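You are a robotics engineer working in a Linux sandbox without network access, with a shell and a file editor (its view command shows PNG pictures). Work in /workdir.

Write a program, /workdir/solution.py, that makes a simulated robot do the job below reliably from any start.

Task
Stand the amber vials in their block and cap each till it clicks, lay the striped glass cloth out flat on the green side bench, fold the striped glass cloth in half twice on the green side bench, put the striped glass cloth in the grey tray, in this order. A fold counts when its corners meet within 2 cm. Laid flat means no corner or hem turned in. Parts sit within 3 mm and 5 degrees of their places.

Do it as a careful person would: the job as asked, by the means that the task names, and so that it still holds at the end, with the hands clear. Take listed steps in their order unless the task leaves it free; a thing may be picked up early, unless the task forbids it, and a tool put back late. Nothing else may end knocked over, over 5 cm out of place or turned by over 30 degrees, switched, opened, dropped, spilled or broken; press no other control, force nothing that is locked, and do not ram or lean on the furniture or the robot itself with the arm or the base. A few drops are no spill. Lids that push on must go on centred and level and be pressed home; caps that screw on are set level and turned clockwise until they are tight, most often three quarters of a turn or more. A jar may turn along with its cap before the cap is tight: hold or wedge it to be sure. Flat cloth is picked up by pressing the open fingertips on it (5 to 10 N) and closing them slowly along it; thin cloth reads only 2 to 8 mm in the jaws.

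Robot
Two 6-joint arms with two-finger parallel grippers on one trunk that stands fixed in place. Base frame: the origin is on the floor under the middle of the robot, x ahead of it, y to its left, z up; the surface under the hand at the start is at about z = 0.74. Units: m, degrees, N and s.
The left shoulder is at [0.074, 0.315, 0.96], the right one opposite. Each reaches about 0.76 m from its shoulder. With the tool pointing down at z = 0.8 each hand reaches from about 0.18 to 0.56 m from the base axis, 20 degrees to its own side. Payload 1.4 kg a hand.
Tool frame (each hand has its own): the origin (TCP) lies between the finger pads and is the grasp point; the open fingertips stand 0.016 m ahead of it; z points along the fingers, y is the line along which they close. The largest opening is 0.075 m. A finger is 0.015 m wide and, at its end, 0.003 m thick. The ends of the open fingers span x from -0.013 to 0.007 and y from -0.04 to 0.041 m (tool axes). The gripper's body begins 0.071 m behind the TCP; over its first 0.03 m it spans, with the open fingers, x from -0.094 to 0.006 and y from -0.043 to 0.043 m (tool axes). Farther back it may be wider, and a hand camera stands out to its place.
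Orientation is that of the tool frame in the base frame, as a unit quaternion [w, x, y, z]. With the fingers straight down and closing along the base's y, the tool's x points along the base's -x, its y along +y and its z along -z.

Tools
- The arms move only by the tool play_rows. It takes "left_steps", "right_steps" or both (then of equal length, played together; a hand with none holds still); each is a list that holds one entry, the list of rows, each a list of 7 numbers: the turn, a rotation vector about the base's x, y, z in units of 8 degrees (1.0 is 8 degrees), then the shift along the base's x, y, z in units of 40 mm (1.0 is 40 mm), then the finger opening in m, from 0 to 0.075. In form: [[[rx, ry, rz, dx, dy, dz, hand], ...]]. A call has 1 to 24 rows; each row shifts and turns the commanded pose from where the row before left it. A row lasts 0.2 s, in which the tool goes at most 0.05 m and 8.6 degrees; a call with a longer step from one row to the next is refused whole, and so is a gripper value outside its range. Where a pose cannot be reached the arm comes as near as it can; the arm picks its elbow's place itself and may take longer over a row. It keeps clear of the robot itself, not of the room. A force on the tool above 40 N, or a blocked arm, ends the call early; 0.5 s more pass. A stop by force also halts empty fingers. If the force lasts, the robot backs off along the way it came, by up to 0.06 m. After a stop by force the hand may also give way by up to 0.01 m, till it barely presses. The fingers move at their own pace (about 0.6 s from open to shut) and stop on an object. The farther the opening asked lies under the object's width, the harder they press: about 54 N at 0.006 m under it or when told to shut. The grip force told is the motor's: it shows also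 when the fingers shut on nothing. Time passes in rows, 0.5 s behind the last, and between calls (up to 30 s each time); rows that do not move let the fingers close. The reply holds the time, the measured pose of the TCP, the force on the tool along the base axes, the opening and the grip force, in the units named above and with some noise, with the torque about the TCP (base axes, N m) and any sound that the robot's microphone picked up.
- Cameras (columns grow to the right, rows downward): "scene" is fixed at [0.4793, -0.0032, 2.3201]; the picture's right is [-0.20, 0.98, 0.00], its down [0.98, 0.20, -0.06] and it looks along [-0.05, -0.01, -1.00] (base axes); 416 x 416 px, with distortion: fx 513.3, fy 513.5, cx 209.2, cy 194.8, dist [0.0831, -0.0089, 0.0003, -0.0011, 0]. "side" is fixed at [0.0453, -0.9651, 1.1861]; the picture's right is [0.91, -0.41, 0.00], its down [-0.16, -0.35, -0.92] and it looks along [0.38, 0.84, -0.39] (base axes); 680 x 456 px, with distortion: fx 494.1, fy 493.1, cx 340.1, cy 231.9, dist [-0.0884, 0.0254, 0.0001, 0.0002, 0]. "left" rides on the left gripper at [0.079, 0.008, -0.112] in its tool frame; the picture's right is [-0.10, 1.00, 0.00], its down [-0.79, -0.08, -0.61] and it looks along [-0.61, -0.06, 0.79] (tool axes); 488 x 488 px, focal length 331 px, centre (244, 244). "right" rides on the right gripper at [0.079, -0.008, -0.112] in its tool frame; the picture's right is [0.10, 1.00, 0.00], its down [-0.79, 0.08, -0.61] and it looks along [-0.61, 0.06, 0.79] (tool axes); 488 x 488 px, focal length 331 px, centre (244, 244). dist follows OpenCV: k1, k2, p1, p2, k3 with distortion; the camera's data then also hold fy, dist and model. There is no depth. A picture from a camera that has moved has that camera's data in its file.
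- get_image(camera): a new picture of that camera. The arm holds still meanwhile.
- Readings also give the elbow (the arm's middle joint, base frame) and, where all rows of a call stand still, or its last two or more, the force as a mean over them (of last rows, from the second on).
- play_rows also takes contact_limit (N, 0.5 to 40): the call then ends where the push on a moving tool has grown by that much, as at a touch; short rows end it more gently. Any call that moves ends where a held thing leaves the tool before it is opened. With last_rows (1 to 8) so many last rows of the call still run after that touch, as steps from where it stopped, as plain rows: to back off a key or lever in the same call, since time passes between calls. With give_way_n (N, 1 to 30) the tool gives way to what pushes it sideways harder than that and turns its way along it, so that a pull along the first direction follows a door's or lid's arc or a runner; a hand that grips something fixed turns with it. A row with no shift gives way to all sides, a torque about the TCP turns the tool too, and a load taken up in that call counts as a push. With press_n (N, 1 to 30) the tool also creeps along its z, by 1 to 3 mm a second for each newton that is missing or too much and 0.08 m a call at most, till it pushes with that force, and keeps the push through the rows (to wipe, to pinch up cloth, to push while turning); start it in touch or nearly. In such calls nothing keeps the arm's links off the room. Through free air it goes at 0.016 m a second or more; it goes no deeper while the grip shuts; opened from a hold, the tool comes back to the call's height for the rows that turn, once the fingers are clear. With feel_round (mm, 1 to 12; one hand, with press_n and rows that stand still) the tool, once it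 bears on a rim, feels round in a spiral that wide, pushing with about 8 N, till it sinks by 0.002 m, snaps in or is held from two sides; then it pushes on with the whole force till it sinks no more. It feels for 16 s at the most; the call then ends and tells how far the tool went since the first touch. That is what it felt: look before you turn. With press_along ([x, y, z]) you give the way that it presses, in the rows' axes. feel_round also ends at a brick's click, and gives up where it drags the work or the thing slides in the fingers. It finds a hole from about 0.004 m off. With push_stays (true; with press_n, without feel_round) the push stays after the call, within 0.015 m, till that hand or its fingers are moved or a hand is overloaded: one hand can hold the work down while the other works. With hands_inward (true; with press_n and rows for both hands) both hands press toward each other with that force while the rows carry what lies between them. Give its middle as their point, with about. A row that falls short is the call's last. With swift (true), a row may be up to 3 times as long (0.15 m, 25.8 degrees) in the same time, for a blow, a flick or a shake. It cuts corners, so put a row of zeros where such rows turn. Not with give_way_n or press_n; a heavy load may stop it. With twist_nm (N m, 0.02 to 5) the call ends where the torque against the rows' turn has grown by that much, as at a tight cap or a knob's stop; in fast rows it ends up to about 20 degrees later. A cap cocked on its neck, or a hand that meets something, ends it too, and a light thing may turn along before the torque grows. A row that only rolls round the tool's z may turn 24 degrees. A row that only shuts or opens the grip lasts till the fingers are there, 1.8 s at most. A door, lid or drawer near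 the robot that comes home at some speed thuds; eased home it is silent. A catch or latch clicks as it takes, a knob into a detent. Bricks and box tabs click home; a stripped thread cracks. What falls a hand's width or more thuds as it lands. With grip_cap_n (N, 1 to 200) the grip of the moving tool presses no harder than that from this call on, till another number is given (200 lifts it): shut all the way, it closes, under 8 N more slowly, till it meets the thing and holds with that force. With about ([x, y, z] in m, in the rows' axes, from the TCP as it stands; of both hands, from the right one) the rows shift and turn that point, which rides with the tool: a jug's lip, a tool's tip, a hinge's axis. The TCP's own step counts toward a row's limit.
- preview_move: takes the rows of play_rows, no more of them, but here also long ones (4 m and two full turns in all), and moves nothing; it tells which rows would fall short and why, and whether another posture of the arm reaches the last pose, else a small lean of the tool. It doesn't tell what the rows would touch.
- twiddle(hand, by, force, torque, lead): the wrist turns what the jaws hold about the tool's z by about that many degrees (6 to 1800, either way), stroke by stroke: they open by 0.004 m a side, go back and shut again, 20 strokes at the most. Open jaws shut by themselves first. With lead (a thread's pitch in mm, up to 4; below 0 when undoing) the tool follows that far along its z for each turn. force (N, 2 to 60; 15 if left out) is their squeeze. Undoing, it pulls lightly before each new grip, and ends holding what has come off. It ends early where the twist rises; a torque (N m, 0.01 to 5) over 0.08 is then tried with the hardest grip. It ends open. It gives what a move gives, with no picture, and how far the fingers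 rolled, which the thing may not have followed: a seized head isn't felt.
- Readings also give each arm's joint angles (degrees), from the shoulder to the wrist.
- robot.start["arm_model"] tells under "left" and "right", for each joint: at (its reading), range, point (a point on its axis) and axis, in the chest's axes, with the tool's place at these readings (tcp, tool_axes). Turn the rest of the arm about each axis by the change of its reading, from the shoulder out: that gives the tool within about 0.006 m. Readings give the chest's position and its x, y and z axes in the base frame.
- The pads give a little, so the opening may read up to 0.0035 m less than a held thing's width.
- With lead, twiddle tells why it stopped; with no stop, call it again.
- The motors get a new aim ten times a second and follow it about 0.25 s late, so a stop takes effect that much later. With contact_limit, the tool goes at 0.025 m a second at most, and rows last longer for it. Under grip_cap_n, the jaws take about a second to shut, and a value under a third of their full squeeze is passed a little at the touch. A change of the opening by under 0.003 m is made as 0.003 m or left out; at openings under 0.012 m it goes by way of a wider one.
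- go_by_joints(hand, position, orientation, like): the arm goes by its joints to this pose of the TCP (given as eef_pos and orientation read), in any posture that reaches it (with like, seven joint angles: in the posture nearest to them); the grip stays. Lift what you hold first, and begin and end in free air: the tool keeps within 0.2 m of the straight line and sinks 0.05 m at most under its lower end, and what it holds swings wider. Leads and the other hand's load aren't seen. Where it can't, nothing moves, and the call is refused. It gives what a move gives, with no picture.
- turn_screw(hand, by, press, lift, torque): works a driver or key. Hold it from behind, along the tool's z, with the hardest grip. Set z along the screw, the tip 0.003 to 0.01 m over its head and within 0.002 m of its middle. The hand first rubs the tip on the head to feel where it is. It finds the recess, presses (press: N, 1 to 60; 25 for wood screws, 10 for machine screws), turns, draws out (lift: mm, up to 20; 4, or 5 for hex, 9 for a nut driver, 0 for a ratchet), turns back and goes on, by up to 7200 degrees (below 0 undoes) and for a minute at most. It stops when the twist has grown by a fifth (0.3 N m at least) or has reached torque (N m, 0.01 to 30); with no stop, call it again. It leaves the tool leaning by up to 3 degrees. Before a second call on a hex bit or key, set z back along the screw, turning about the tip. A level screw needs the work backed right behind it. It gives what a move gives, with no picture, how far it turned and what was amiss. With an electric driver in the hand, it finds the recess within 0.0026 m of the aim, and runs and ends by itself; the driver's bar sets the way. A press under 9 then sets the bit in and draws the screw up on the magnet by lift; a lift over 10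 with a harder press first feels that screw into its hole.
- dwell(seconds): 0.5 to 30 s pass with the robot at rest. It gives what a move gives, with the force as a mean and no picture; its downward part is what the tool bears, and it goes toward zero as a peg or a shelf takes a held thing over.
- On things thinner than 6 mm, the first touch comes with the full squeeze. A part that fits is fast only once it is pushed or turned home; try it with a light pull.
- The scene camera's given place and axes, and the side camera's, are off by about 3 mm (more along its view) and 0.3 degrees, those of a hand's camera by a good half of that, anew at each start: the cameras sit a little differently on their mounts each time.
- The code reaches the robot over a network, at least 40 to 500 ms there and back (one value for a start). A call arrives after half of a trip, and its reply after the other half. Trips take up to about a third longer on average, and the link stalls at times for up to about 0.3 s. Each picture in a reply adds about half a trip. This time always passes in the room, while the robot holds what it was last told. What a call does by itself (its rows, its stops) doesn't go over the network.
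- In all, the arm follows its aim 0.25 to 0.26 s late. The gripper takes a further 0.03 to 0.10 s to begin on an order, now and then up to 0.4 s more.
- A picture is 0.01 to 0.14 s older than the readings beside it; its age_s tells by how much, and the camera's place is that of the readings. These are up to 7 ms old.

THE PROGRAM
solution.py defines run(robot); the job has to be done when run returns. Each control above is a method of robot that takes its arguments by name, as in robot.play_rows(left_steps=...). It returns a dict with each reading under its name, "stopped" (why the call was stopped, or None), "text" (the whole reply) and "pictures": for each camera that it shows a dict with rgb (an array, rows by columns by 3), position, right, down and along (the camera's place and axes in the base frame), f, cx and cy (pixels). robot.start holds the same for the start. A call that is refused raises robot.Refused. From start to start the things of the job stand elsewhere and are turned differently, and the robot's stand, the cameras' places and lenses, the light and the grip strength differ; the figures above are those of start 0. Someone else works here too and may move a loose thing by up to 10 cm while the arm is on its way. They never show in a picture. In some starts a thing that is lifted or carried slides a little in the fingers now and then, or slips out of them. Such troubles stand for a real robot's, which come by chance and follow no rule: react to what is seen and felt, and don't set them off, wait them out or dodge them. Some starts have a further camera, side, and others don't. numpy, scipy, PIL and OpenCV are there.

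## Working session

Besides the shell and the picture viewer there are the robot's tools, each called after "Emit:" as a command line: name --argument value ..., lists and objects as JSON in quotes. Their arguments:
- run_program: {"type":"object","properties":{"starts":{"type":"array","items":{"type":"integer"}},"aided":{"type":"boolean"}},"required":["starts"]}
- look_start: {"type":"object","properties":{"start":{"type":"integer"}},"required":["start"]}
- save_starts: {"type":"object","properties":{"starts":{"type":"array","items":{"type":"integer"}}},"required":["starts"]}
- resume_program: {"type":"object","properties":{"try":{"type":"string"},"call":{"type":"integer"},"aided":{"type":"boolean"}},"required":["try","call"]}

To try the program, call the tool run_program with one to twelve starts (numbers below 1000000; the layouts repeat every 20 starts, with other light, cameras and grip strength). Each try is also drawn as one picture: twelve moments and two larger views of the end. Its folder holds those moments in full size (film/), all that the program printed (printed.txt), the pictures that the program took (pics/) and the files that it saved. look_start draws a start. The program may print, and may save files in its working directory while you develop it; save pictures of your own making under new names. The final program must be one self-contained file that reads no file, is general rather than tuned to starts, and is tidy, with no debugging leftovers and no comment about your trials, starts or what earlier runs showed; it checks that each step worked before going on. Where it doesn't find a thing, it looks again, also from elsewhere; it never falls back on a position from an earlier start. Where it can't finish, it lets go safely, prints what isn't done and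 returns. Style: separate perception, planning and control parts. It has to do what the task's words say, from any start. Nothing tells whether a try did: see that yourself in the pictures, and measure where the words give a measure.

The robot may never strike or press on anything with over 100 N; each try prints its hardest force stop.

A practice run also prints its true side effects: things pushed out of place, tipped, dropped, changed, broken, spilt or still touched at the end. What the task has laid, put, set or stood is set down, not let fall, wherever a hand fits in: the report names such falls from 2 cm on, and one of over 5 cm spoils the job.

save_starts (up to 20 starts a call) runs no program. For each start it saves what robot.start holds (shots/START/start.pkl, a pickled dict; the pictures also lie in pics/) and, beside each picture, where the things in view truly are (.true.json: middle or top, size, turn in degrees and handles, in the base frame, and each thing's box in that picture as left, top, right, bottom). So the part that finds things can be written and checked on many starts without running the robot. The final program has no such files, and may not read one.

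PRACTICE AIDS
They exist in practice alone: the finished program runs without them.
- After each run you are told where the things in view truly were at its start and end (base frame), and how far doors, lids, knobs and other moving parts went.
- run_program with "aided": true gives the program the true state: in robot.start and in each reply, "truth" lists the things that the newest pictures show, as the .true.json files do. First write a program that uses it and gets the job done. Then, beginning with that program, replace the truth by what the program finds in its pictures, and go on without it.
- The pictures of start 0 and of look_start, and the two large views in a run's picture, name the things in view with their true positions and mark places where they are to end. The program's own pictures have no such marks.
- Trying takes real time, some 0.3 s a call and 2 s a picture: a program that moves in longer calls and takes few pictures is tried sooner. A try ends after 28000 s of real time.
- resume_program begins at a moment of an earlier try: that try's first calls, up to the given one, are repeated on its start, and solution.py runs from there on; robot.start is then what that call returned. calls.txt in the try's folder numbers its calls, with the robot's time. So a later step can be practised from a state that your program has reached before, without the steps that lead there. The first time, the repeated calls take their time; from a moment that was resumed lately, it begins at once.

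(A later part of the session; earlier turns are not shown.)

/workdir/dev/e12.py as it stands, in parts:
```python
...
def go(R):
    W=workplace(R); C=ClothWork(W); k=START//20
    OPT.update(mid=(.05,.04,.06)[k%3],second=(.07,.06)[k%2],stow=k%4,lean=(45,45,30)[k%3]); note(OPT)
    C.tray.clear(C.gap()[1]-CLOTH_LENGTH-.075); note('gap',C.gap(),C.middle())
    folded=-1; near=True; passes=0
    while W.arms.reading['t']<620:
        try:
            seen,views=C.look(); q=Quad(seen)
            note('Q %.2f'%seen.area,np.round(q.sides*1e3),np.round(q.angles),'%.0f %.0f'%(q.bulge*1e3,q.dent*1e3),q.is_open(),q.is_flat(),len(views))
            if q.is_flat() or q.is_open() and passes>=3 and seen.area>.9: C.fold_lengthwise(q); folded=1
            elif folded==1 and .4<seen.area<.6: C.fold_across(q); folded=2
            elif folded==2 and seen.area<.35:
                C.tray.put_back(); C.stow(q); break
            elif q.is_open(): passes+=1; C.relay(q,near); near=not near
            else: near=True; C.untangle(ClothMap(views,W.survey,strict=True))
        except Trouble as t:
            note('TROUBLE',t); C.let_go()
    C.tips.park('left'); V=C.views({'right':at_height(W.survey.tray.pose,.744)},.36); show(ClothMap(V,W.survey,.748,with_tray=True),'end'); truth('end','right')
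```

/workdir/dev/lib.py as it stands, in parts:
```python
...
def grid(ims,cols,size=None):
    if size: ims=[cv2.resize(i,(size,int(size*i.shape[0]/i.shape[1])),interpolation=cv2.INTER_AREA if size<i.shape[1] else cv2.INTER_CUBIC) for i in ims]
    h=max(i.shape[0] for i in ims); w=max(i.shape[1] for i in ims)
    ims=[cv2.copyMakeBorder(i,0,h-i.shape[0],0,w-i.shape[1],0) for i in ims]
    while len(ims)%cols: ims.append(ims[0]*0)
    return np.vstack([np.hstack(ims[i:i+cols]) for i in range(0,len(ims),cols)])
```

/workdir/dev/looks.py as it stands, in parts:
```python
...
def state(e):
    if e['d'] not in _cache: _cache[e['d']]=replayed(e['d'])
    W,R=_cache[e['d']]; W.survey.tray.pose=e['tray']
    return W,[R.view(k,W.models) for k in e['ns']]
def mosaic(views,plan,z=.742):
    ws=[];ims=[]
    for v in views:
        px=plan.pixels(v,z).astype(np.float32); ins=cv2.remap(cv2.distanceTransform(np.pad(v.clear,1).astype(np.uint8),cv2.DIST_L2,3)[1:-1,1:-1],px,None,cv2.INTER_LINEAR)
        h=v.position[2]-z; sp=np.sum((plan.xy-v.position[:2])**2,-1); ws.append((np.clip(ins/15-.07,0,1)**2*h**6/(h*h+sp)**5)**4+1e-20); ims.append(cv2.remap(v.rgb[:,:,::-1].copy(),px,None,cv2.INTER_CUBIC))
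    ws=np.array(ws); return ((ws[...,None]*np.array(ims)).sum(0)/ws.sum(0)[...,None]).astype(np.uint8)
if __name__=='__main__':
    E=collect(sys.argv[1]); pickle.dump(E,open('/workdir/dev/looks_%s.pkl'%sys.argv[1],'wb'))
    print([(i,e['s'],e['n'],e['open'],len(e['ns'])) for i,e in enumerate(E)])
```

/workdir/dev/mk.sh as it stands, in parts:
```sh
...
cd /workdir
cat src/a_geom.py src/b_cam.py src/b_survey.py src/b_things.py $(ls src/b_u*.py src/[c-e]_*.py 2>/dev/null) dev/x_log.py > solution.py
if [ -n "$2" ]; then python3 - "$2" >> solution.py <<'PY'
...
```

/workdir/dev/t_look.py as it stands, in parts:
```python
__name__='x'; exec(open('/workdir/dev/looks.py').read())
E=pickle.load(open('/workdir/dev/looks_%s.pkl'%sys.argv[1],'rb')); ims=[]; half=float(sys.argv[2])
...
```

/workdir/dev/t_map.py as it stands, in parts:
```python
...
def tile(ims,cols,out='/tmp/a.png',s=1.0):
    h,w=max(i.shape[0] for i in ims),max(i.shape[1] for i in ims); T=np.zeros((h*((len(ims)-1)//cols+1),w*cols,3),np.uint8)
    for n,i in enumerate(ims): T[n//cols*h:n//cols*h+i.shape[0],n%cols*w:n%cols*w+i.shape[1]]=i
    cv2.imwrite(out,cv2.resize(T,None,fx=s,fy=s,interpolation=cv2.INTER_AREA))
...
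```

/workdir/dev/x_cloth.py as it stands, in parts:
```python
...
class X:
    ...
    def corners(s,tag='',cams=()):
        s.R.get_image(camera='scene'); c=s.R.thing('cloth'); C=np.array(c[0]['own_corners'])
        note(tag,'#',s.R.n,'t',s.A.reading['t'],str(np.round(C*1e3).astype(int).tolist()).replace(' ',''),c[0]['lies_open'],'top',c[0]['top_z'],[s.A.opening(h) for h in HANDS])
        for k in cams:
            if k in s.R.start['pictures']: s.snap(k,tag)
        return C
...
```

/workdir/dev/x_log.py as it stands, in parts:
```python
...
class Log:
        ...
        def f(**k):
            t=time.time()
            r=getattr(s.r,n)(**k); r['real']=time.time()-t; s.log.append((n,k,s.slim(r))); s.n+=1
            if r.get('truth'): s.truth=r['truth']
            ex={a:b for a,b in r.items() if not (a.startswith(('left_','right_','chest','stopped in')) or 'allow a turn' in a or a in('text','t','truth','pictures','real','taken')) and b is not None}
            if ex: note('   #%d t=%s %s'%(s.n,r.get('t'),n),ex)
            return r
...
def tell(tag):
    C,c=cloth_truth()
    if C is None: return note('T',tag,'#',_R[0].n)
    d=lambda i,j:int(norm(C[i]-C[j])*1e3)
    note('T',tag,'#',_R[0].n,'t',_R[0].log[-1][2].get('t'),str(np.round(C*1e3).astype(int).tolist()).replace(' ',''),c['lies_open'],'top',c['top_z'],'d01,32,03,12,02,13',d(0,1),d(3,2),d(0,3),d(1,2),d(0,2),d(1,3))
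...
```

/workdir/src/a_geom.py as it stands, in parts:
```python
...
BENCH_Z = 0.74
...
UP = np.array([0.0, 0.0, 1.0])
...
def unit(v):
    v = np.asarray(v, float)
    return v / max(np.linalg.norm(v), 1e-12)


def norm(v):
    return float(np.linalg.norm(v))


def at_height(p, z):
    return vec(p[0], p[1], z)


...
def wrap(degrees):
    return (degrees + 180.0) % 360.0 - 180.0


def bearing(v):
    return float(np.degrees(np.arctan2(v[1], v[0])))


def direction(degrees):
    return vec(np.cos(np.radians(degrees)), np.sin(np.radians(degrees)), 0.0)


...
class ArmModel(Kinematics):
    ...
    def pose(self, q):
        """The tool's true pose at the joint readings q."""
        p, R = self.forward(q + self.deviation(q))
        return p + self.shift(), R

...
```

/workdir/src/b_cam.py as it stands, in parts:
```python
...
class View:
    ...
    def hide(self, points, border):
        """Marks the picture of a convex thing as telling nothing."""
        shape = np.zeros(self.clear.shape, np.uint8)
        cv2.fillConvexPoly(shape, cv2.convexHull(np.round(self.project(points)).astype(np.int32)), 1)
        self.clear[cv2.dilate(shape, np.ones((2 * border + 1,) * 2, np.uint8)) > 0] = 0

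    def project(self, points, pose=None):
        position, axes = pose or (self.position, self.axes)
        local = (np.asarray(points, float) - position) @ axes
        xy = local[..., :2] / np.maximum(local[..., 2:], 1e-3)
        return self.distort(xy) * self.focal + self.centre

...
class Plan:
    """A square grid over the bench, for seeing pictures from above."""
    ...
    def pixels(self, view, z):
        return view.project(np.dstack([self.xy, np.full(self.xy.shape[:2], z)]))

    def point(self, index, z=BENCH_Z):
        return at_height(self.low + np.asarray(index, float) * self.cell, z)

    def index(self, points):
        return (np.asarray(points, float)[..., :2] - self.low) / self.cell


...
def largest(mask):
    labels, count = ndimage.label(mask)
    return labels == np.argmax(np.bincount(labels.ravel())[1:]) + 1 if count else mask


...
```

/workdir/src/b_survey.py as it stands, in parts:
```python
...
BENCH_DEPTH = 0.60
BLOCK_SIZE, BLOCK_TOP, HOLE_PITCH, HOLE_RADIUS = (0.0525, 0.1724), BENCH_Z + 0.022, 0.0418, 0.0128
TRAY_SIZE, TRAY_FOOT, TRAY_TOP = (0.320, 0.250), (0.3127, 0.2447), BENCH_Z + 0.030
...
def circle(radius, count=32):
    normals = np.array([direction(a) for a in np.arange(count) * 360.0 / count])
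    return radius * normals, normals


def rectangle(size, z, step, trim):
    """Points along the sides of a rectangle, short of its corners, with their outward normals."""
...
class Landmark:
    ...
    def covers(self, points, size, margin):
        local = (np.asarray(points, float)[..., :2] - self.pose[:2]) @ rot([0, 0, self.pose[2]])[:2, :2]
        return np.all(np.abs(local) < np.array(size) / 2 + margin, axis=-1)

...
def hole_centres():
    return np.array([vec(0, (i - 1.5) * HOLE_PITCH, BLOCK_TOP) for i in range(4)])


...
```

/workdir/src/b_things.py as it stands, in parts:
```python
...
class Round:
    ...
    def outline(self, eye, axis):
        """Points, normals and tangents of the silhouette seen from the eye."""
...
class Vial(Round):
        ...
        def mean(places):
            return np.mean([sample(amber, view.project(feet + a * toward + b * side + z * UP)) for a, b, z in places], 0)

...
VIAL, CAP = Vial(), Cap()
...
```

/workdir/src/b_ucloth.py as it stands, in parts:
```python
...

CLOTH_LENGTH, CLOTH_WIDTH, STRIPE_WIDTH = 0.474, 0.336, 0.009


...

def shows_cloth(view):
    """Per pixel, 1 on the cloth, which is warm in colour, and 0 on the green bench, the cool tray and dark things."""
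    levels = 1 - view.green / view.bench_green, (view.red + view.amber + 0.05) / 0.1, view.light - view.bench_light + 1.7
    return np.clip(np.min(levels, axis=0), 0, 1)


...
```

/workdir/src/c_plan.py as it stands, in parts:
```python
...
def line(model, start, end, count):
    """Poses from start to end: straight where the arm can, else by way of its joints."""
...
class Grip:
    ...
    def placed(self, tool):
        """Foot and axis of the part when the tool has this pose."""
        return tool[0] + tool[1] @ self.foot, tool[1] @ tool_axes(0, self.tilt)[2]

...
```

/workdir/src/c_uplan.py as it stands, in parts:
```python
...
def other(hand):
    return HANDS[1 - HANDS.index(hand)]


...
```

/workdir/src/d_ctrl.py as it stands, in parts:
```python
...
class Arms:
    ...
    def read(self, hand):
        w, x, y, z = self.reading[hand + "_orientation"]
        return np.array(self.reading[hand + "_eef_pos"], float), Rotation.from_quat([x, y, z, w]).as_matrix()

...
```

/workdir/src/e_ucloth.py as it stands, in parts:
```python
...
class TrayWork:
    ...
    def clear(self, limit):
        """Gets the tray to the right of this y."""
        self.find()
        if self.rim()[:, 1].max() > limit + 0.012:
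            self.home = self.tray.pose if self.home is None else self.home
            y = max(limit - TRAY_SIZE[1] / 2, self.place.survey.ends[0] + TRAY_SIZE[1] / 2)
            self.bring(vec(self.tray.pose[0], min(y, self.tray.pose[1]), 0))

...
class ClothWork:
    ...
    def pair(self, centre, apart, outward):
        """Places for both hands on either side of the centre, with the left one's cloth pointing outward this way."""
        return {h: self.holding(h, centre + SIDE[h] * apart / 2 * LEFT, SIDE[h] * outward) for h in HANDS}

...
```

View /workdir/dev/m0.png

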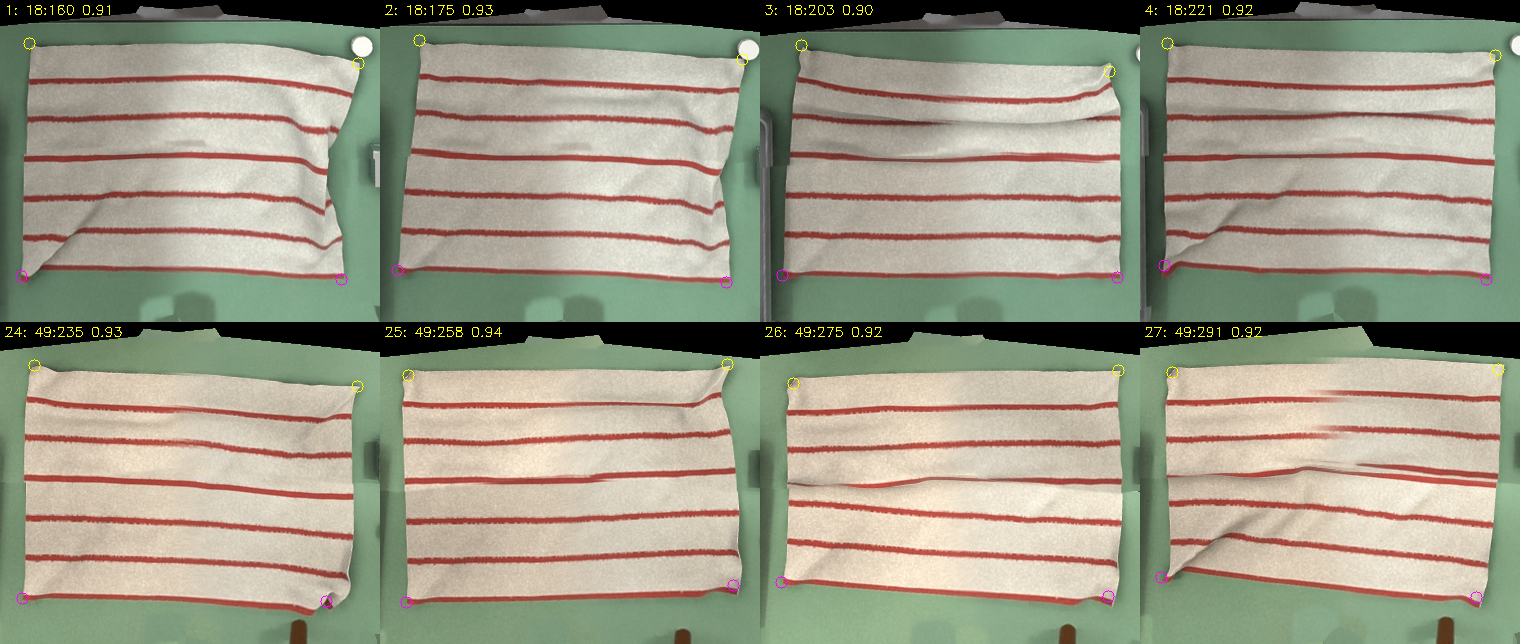

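```bash
cd /workdir && cp -r src src_018 && python3 - <<'E'
s=open('src/b_ucloth.py').read()
head=s[:s.index('def shows_cloth')]
new='''def shows_cloth(view, in_tray):
    """Per pixel, 1 on the cloth and 0 on the green bench and on dark things; the tray differs by its cool colour."""
    levels = [1 - view.green / view.bench_green, view.light - view.bench_light + 1.7]
    return np.clip(np.min(levels + [(view.red + view.amber + 0.05) / 0.1] * in_tray, axis=0), 0, 1)


def prism(points, top):
    return np.array([at_height(point, z) for point in points for z in (BENCH_Z, top)])


def hide_vials(view, block):
    for centre in block.placed(hole_centres()):
        view.hide(prism(circle(CAP.radius, 8)[0] + centre, VIAL_TOP), 2)


class ClothMap:
    """The cloth seen from above, pieced together from pictures. If strict, any one picture can rule a place out."""

    def __init__(self, views, survey, strict=False, in_tray=False):
        near, block, tray, self.survey = survey.bench.pose[0], survey.block, survey.tray, survey
        plan = self.plan = Plan((near + 0.002, tray.pose[1] - 0.25), (near + BENCH_DEPTH - 0.01, block.pose[1] + 0.3), 0.002)
        z, weights, layers = BENCH_Z + (0.008 if in_tray else 0.002), [], []
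        for view in map(copy.copy, views):
            view.clear = view.clear.copy()
            hide_vials(view, block)
            view.hide(prism(block.placed(rectangle(BLOCK_SIZE, 0, 1.0, 0)[0]), BLOCK_TOP), 2)
            if not in_tray:
                view.hide(prism(tray.placed(rectangle(TRAY_SIZE, 0, 1.0, 0.008)[0]), TRAY_TOP), 2)
            inside = cv2.distanceTransform(np.pad(view.clear, 1).astype(np.uint8), cv2.DIST_L2, 3)[1:-1, 1:-1]
            images = np.dstack([inside, shows_cloth(view, in_tray), view.red]).astype(np.float32)
            seen = cv2.remap(images, plan.pixels(view, z).astype(np.float32), None, cv2.INTER_LINEAR)
            height, spread = view.position[2] - z, np.sum((plan.xy - view.position[:2]) ** 2, axis=-1)
            weights.append(np.clip(seen[..., 0] / 15 - 0.07, 0, 1) ** 2 * height ** 6 / (height ** 2 + spread) ** 5)
            layers.append(np.moveaxis(seen[..., 1:], -1, 0))
        weights, layers = np.array(weights), np.array(layers)
        self.known = weights.max(axis=0) > 0
        self.cover, self.red = np.sum(weights[:, None] * layers, axis=0) / np.maximum(weights.sum(axis=0), 1e-12)
        if strict:
            self.cover = np.where(weights > 0, layers[:, 0], 1).min(axis=0) * self.known
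        labels, count = ndimage.label(ndimage.binary_opening(self.cover > 0.5))
        striped = np.bincount(labels[self.red > 0.25], minlength=count + 2)[1:]
        self.mask = ndimage.binary_fill_holes(labels == striped.argmax() + 1) & (striped.max() > 60)
        self.cells = np.pad(plan.xy[self.mask], ((0, 0), (0, 1)), constant_values=BENCH_Z)
        self.area = len(self.cells) * plan.cell ** 2 / (CLOTH_LENGTH * CLOTH_WIDTH)
        rims = cv2.findContours(self.mask.astype(np.uint8), cv2.RETR_EXTERNAL, cv2.CHAIN_APPROX_NONE)[0]
        self.outline = np.array([plan.point(index[::-1]) for rim in rims for index in rim[:, 0]]).reshape(-1, 3)

    def at(self, layer, points):
        return ndimage.map_coordinates(layer.astype(np.float32), self.plan.index(points).T, order=1)

    def found(self):
        return self.area > 0.03

    def unseen_rim(self):
        """The points of the outline beyond which the pictures show nothing."""
        rim, survey = self.outline, self.survey
        beside = survey.tray.covers(rim, TRAY_SIZE, 0.02) | survey.block.covers(rim, BLOCK_SIZE, 0.025)
        return rim[(self.at(ndimage.binary_dilation(~self.known, iterations=2), rim) > 0.5) & ~beside]

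    def differs(self, other, point):
        """Whether the two maps disagree about the cloth round this point."""
        both = self.known & other.known & (np.linalg.norm(self.plan.xy - point[:2], axis=-1) < 0.15)
        return ndimage.binary_erosion(both & ((self.cover > 0.5) != (other.cover > 0.5)), iterations=3).sum() > 25

    def inward(self, point, radius=0.05):
        """The direction from a point of the outline into the cloth."""
        return unit(self.cells[np.linalg.norm(self.cells - point, axis=1) < radius].mean(axis=0) - point)

    def tips(self):
        """The points of the outline that stick out, the farthest first."""
        hull = cv2.approxPolyDP(cv2.convexHull(self.outline[:, :2].astype(np.float32)), 0.008, True)[:, 0]
        return sorted((at_height(point, BENCH_Z) for point in hull), key=lambda tip: -norm(tip - self.cells.mean(axis=0)))

    def pairs(self):
        """Pairs (left, right) of tips that leave room for both hands, the farthest apart first."""
        tips = self.tips()
        return sorted(((a, b) for a in tips for b in tips if a[1] - b[1] > 0.29), key=lambda pair: -norm(pair[0] - pair[1]))

    def stripes(self):
        """The points that lie on stripes, and the stripes' bearings there."""
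        slope = np.gradient(ndimage.gaussian_filter(np.clip(self.red, 0, 0.6), 1.0))
        doubled = ndimage.gaussian_filter((slope[0] + 1j * slope[1]) ** 2, 2.5)
        on = self.mask & (self.red > 0.25)
        return self.cells[on[self.mask]], np.degrees(np.angle(-doubled[on])) / 2

    def long_edges(self):
        """(merit, left tip, right tip, side) for each long edge that nothing lies over, as the stripes beside it tell.

        The side is 1 where the cloth lies beyond the edge and -1 where it lies before it."""
        (points, bearings), edges = self.stripes(), []
        for left, right in self.pairs():
            length, along = norm(left - right), unit(left - right)
            parallel = np.abs(wrap(2 * (bearings - bearing(along)))) < 50
            share, beyond = (points - right) @ along / length, (points - right) @ np.cross(along, UP)
            for side in (1, -1) if 0.37 < length < 0.505 else ():
                band, one = (side * beyond > -0.012) & (side * beyond < 0.08), STRIPE_WIDTH * 0.14 * length / self.plan.cell ** 2
                good, bad = (np.histogram(share[band & which], 6, (0.08, 0.92))[0] / one for which in (parallel, ~parallel))
                outside = np.mean(parallel & (side * beyond < -0.025))
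                if np.sum(good > 0.45) >= 4 and np.all(bad < np.maximum(0.35, 0.6 * good)) and outside < 0.12:
                    edges.append((np.mean(good > 0.45) - 0.5 * bad.mean() - 3 * abs(length - CLOTH_LENGTH), left, right, side))
        return edges

    def span(self, point, way, reach=0.35):
        """How far back and how far on the line through a point of the cloth stays on it."""
        steps = np.arange(-reach, reach, 0.0005)
        cover = np.where(ndimage.binary_erosion(self.mask, iterations=2), 1, self.cover)
        return steps[np.nonzero(largest(self.at(cover, point + steps[:, None] * way) > 0.5) | (np.abs(steps) < 0.0004))[0][[0, -1]]]


class Quad:
    """The cloth's outline as four corners: near left, near right, far right and far left."""

    def __init__(self, seen):
        self.seen, rim = seen, seen.outline
        points, bearings = seen.stripes()
        turn = np.degrees(np.angle(np.exp(4j * np.radians(bearings)).sum())) / 4
        self.ahead, self.left = direction(turn), direction(turn + 90)
        self.stripes_across = np.mean(np.abs(wrap(2 * (bearings - turn))) > 90) > 0.5
        numbers = [int(np.argmax(rim @ direction(turn + angle))) for angle in (135, 225, 315, 45)]
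        self.corners = rim[numbers]
        self.centre = self.corners.mean(axis=0)
        self.sides = np.linalg.norm(np.roll(self.corners, -1, axis=0) - self.corners, axis=1)
        self.size = np.ptp(rim @ self.ahead), np.ptp(rim @ self.left)
        self.angles = np.array([self.angle(number) for number in numbers])
        chords = self.corners[:, :2].astype(np.float32)
        offsets = np.array([-cv2.pointPolygonTest(chords, (float(x), float(y)), True) for x, y, _ in rim])
        self.bulge, self.dent = offsets.max(), -offsets.min()

    def angle(self, number, radius=0.035):
        rim = np.roll(self.seen.outline, -number, axis=0)
        beyond = rim[np.linalg.norm(rim - rim[0], axis=1) > radius] - rim[0]
        return float(np.degrees(np.arccos(np.clip(unit(beyond[0]) @ unit(beyond[-1]), -1, 1)))) if len(beyond) else 180.0

    def midline(self):
        """Where the line that halves the cloth from left to right meets the near and the far edge."""
        depths = np.linspace(*self.seen.span(self.centre, self.ahead), 18)[1:-1]
        spans = np.array([self.seen.span(self.centre + depth * self.ahead, self.left) for depth in depths])
        widths = spans[:, 1] - spans[:, 0]
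        weights = np.exp(-(np.minimum(widths - np.percentile(widths, 75), 0) / 0.006) ** 2)
        system = np.vstack([np.column_stack([weights, weights * depths]), (0, 0.08)])
        offset, slope = np.linalg.lstsq(system, np.r_[weights * spans.mean(axis=1), 0], rcond=None)[0]
        centre, way = self.centre + offset * self.left, unit(self.ahead + slope * self.left)
        return centre + self.seen.span(centre, way)[:, None] * way

    def is_open(self):
        """Whether most of the cloth lies open, its long side from left to right."""
        return self.seen.area > 0.85 and self.stripes_across

    def is_flat(self):
        short = np.abs(self.sides - np.tile((CLOTH_LENGTH, CLOTH_WIDTH), 2)) / np.tile((0.025, 0.02), 2)
        return self.seen.area > 0.92 and short.max() < 1 and self.angles.max() < 108 and self.bulge < 0.015 and self.dent < 0.02

    def is_folded(self, times):
        """Whether the outline is that of the cloth folded in half so many times, with its corners together."""
        depth, width = ((CLOTH_LENGTH / 2, CLOTH_WIDTH), (CLOTH_WIDTH / 2, CLOTH_LENGTH / 2))[times - 1]
        excess = self.sides - np.tile((width, depth), 2)
        return self.stripes_across == (times == 2) and -0.035 < excess.min() and excess.max() < 0.025 and self.bulge < 0.025
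'''
head=head.replace("CLOTH_LENGTH, CLOTH_WIDTH, STRIPE_WIDTH = 0.474, 0.336, 0.009","CLOTH_LENGTH, CLOTH_WIDTH, STRIPE_WIDTH = 0.474, 0.336, 0.009\nVIAL_TOP = BLOCK_TOP + 0.04")
open('src/b_ucloth.py','w').write(head+new)
s=open('src/b_cam.py').read()
s=s.replace('''        shape = np.zeros(self.clear.shape, np.uint8)
        cv2.fillConvexPoly(shape, cv2.convexHull(np.round(self.project(points)).astype(np.int32)), 1)
        self.clear[cv2.dilate(shape, np.ones((2 * border + 1,) * 2, np.uint8)) > 0] = 0
''','''        shape = np.zeros(self.clear.shape, np.uint8)
        if ((points - self.position) @ self.axes[:, 2]).min() > 0.02:
            cv2.fillConvexPoly(shape, cv2.convexHull(np.round(self.project(points)).astype(np.int32)), 1)
            self.clear[cv2.dilate(shape, np.ones((2 * border + 1,) * 2, np.uint8)) > 0] = 0
''')
open('src/b_cam.py','w').write(s)
E
cat > dev/t_edge.py <<'E'
__name__='x'; exec(open('/workdir/dev/looks.py').read())
E=pickle.load(open('/workdir/dev/looks_%s.pkl'%sys.argv[1],'rb')); ims=[]; half=.32
for i in map(int,sys.argv[2:]):
    e=E[i]; W,V=state(e); t=time.time(); m=ClothMap(V,W.survey); ed=m.long_edges(); q=Quad(m); ml=q.midline(); t=time.time()-t
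    c=(m.outline.max(0)+m.outline.min(0))/2; plan=Plan(c[:2]-(half*.8,half),c[:2]+(half*.8,half),half/150); im=mosaic(V,plan); f=lambda p:tuple(plan.index(p)[::-1].astype(int).tolist())
    for p in m.outline[::2]: cv2.circle(im,f(p),0,(255,0,0),-1)
    for p in m.tips(): cv2.circle(im,f(p),3,(0,0,0),1)
    for k,p in enumerate(e['C']): cv2.circle(im,f(p),6,(0,255,255) if k in(1,2) else (255,0,255),1)
    for s in (1,-1):
        b=[x for x in ed if x[3]==s]
        if b: b=max(b,key=lambda x:x[0]); cv2.line(im,f(b[1]),f(b[2]),(0,255,0) if s>0 else (255,255,0),2)
    if m.area>.85: cv2.line(im,f(ml[0]),f(ml[1]),(0,0,0),1)
    cv2.putText(im,'%d: %d:%d %.2f %.2f %s'%(i,e['s'],e['n'],e['open'],m.area,'flat'*q.is_flat()),(4,14),0,.45,(0,255,255),1); ims.append(im[:238,:300])
    print(i,'%.1fs'%t,np.round(q.sides*1e3),np.round(q.angles),'%.0f %.0f'%(q.bulge*1e3,q.dent*1e3),[(round(x[0],2),x[3]) for x in ed])
cv2.imwrite('/workdir/dev/m0.png',grid(ims,5))
E
python3 dev/t_edge.py 018 0 7 11 1 2 3 4 23 24 25 20 37 50 14 15 31 35 5 33 43
```

```text
0 0.5s [142. 238. 150. 232.] [129. 125. 119. 113.] 33 29 []
7 0.4s [156. 155. 116. 242.] [150. 138. 146. 103.] 78 4 []
11 0.4s [414. 116. 360. 104.] [ 97. 107.  69.  78.] 37 36 []
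1 0.4s [463. 332. 454. 307.] [97. 99. 61. 90.] 20 34 [(np.float64(0.96), 1), (np.float64(0.93), -1)]Traceback (most recent call last):
  File "/workdir/dev/t_edge.py", line 13, in <module>
    cv2.putText(im,'%d: %d:%d %.2f %.2f %s'%(i,e['s'],e['n'],e['open'],m.area,'flat'*q.is_flat()),(4,14),0,.45,(0,255,255),1); ims.append(im[:238,:300])
                                                                              ~~~~~~^~~~~~~~~~~~
TypeError: can't multiply sequence by non-int of type 'numpy.bool'
```

View /workdir/dev/m0.png

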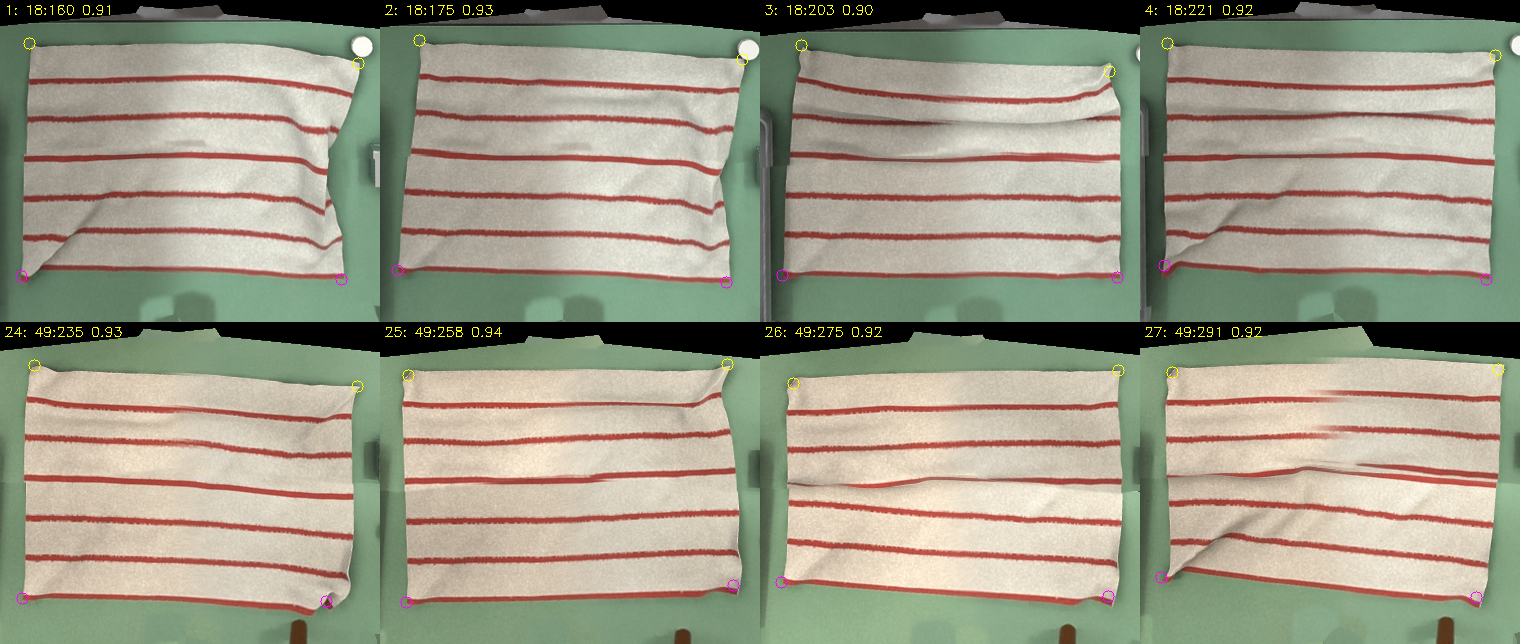

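```bash
cd /workdir && sed -i "s/'flat'\*q.is_flat()/'flat'*int(q.is_flat())/; s/(round(x\[0\],2),x\[3\])/(round(float(x[0]),2),x[3])/" dev/t_edge.py && python3 dev/t_edge.py 018 0 7 11 1 2 3 4 23 24 25 20 37 50 14 15 31 35 5 33 43
```

```text
0 0.4s [142. 238. 150. 232.] [129. 125. 119. 113.] 33 29 []
7 0.7s [156. 155. 116. 242.] [150. 138. 146. 103.] 78 4 []
11 0.5s [414. 116. 360. 104.] [ 97. 107.  69.  78.] 37 36 []
1 0.5s [463. 332. 454. 307.] [97. 99. 61. 90.] 20 34 [(0.96, 1), (0.93, -1)]
2 0.5s [476. 326. 470. 341.] [24. 90. 81. 90.] 8 31 [(0.99, 1), (0.99, -1)]
3 0.4s [441. 323. 478. 302.] [93. 87. 87. 93.] 10 10 [(0.94, 1), (0.99, -1), (0.97, 1), (0.89, 1)]
4 0.5s [458. 330. 464. 318.] [96. 96. 54. 84.] 6 16 [(0.98, -1), (0.96, 1)]
23 0.7s [461. 328. 432. 304.] [ 96. 100.  58. 112.] 20 12 [(1.0, 1), (0.96, 1), (0.86, -1), (0.72, -1)]
24 0.6s [463. 330. 454. 303.] [ 77.  90.  80. 123.] 22 8 [(0.97, 1), (0.95, -1), (0.8, -1)]
25 0.6s [462. 320. 470. 320.] [ 64. 110.  80.  96.] 12 12 [(0.98, -1), (0.98, 1), (0.98, -1), (0.76, 1)]
20 0.3s [ 19. 529. 458. 300.] [74. 84. 52. 53.] 20 23 []
37 0.4s [ 55. 519. 452. 274.] [140.  77.  54.  61.] 16 24 []
50 0.6s [450.  83. 450. 304.] [ 83.  90. 100.  96.] 21 66 []
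14 0.7s [317. 266. 245. 145.] [151.  90.  88. 126.] 29 28 []Traceback (most recent call last):
  File "/workdir/dev/t_edge.py", line 4, in <module>
    e=E[i]; W,V=state(e); t=time.time(); m=ClothMap(V,W.survey); ed=m.long_edges(); q=Quad(m); ml=q.midline(); t=time.time()-t
                                           ~~~~~~~~^^^^^^^^^^^^
  File "/workdir/src/b_ucloth.py", line 58, in __init__
    self.known = weights.max(axis=0) > 0
                 ~~~~~~~~~~~^^^^^^^^
    return umr_maximum(a, axis, None, out, keepdims, initial, where)
ValueError: zero-size array to reduction operation maximum which has no identity
```

View /workdir/dev/m0.png

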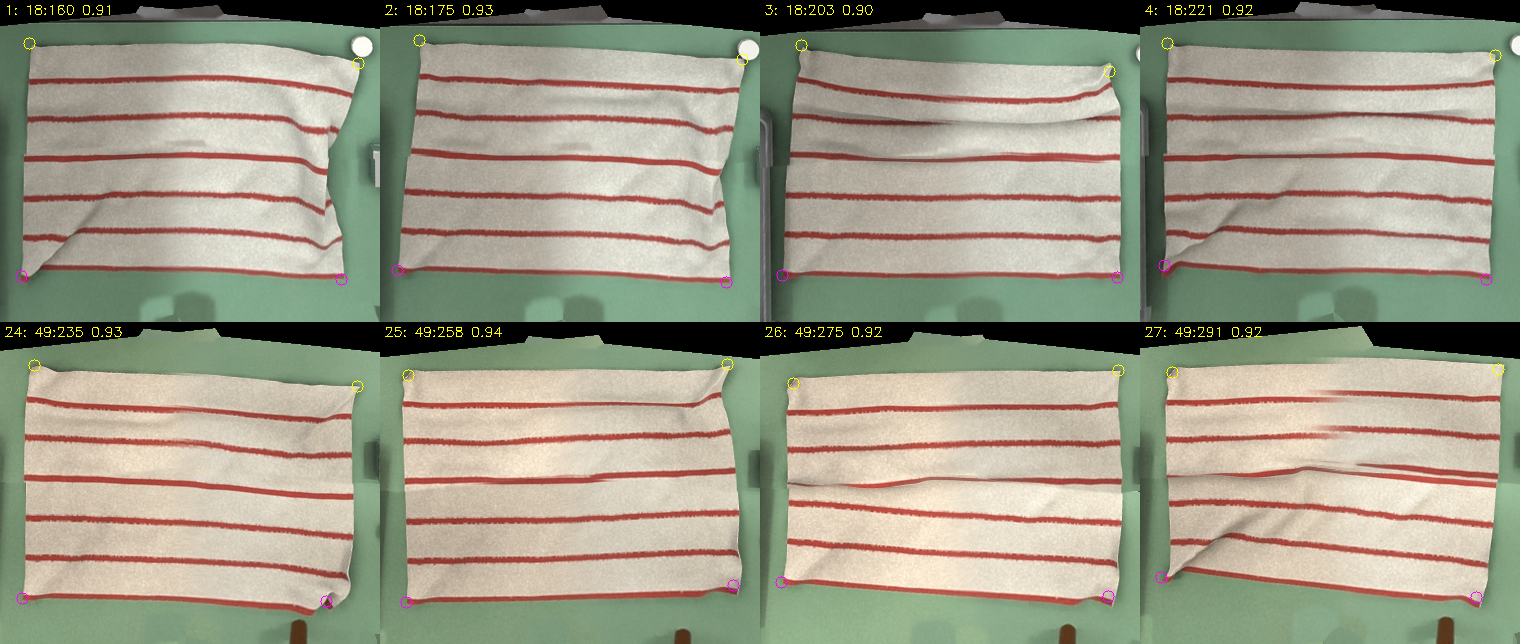

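```bash
cd /workdir && python3 dev/t_edge.py 018 0 7 11 3 23 20 50 14 31 35 5 33 43 53 61 | tail -7
```

```text
20 0.3s [ 19. 529. 458. 300.] [74. 84. 52. 53.] 20 23 []
50 0.3s [450.  83. 450. 304.] [ 83.  90. 100.  96.] 21 66 []
14 0.6s [317. 266. 245. 145.] [151.  90.  88. 126.] 29 28 []
31 0.3s [439. 244. 442. 328.] [ 90. 119.  46.  90.] 25 30 [(0.95, 1), (0.74, -1), (0.89, 1)]
35 0.3s [447.  78. 440. 214.] [100. 119.  63. 115.] 63 18 [(0.85, -1), (0.62, -1)]
5 0.3s [466. 162. 474. 164.] [96. 93. 87. 90.] 8 5 [(1.0, -1), (0.96, 1)]
33 0.3s [390.  95. 376.   4.] [ 63. 112. 136.  60.] 70 0 [(0.3, 1)]Traceback (most recent call last):
  File "/workdir/dev/t_edge.py", line 4, in <module>
    e=E[i]; W,V=state(e); t=time.time(); m=ClothMap(V,W.survey); ed=m.long_edges(); q=Quad(m); ml=q.midline(); t=time.time()-t
                                           ~~~~~~~~^^^^^^^^^^^^
  File "/workdir/src/b_ucloth.py", line 58, in __init__
    self.known = weights.max(axis=0) > 0
                 ~~~~~~~~~~~^^^^^^^^
    return umr_maximum(a, axis, None, out, keepdims, initial, where)
ValueError: zero-size array to reduction operation maximum which has no identity
```

```bash
cd /workdir && python3 - <<'E'
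s=open('dev/t_edge.py').read()
s=s.replace("e=E[i]; W,V=state(e); t=","e=E[i]; W,V=state(e)\n    if not V: continue\n    t=")
open('dev/t_edge.py','w').write(s)
E
python3 dev/t_edge.py 018 0 7 11 3 23 20 50 14 31 35 5 33 53 61 16 | tail -3
```

```text
5 0.3s [466. 162. 474. 164.] [96. 93. 87. 90.] 8 5 [(1.0, -1), (0.96, 1)]
33 0.3s [390.  95. 376.   4.] [ 63. 112. 136.  60.] 70 0 [(0.3, 1)]
53 0.4s [170. 228. 261. 131.] [ 80. 109. 139. 173.] 50 22 []
```

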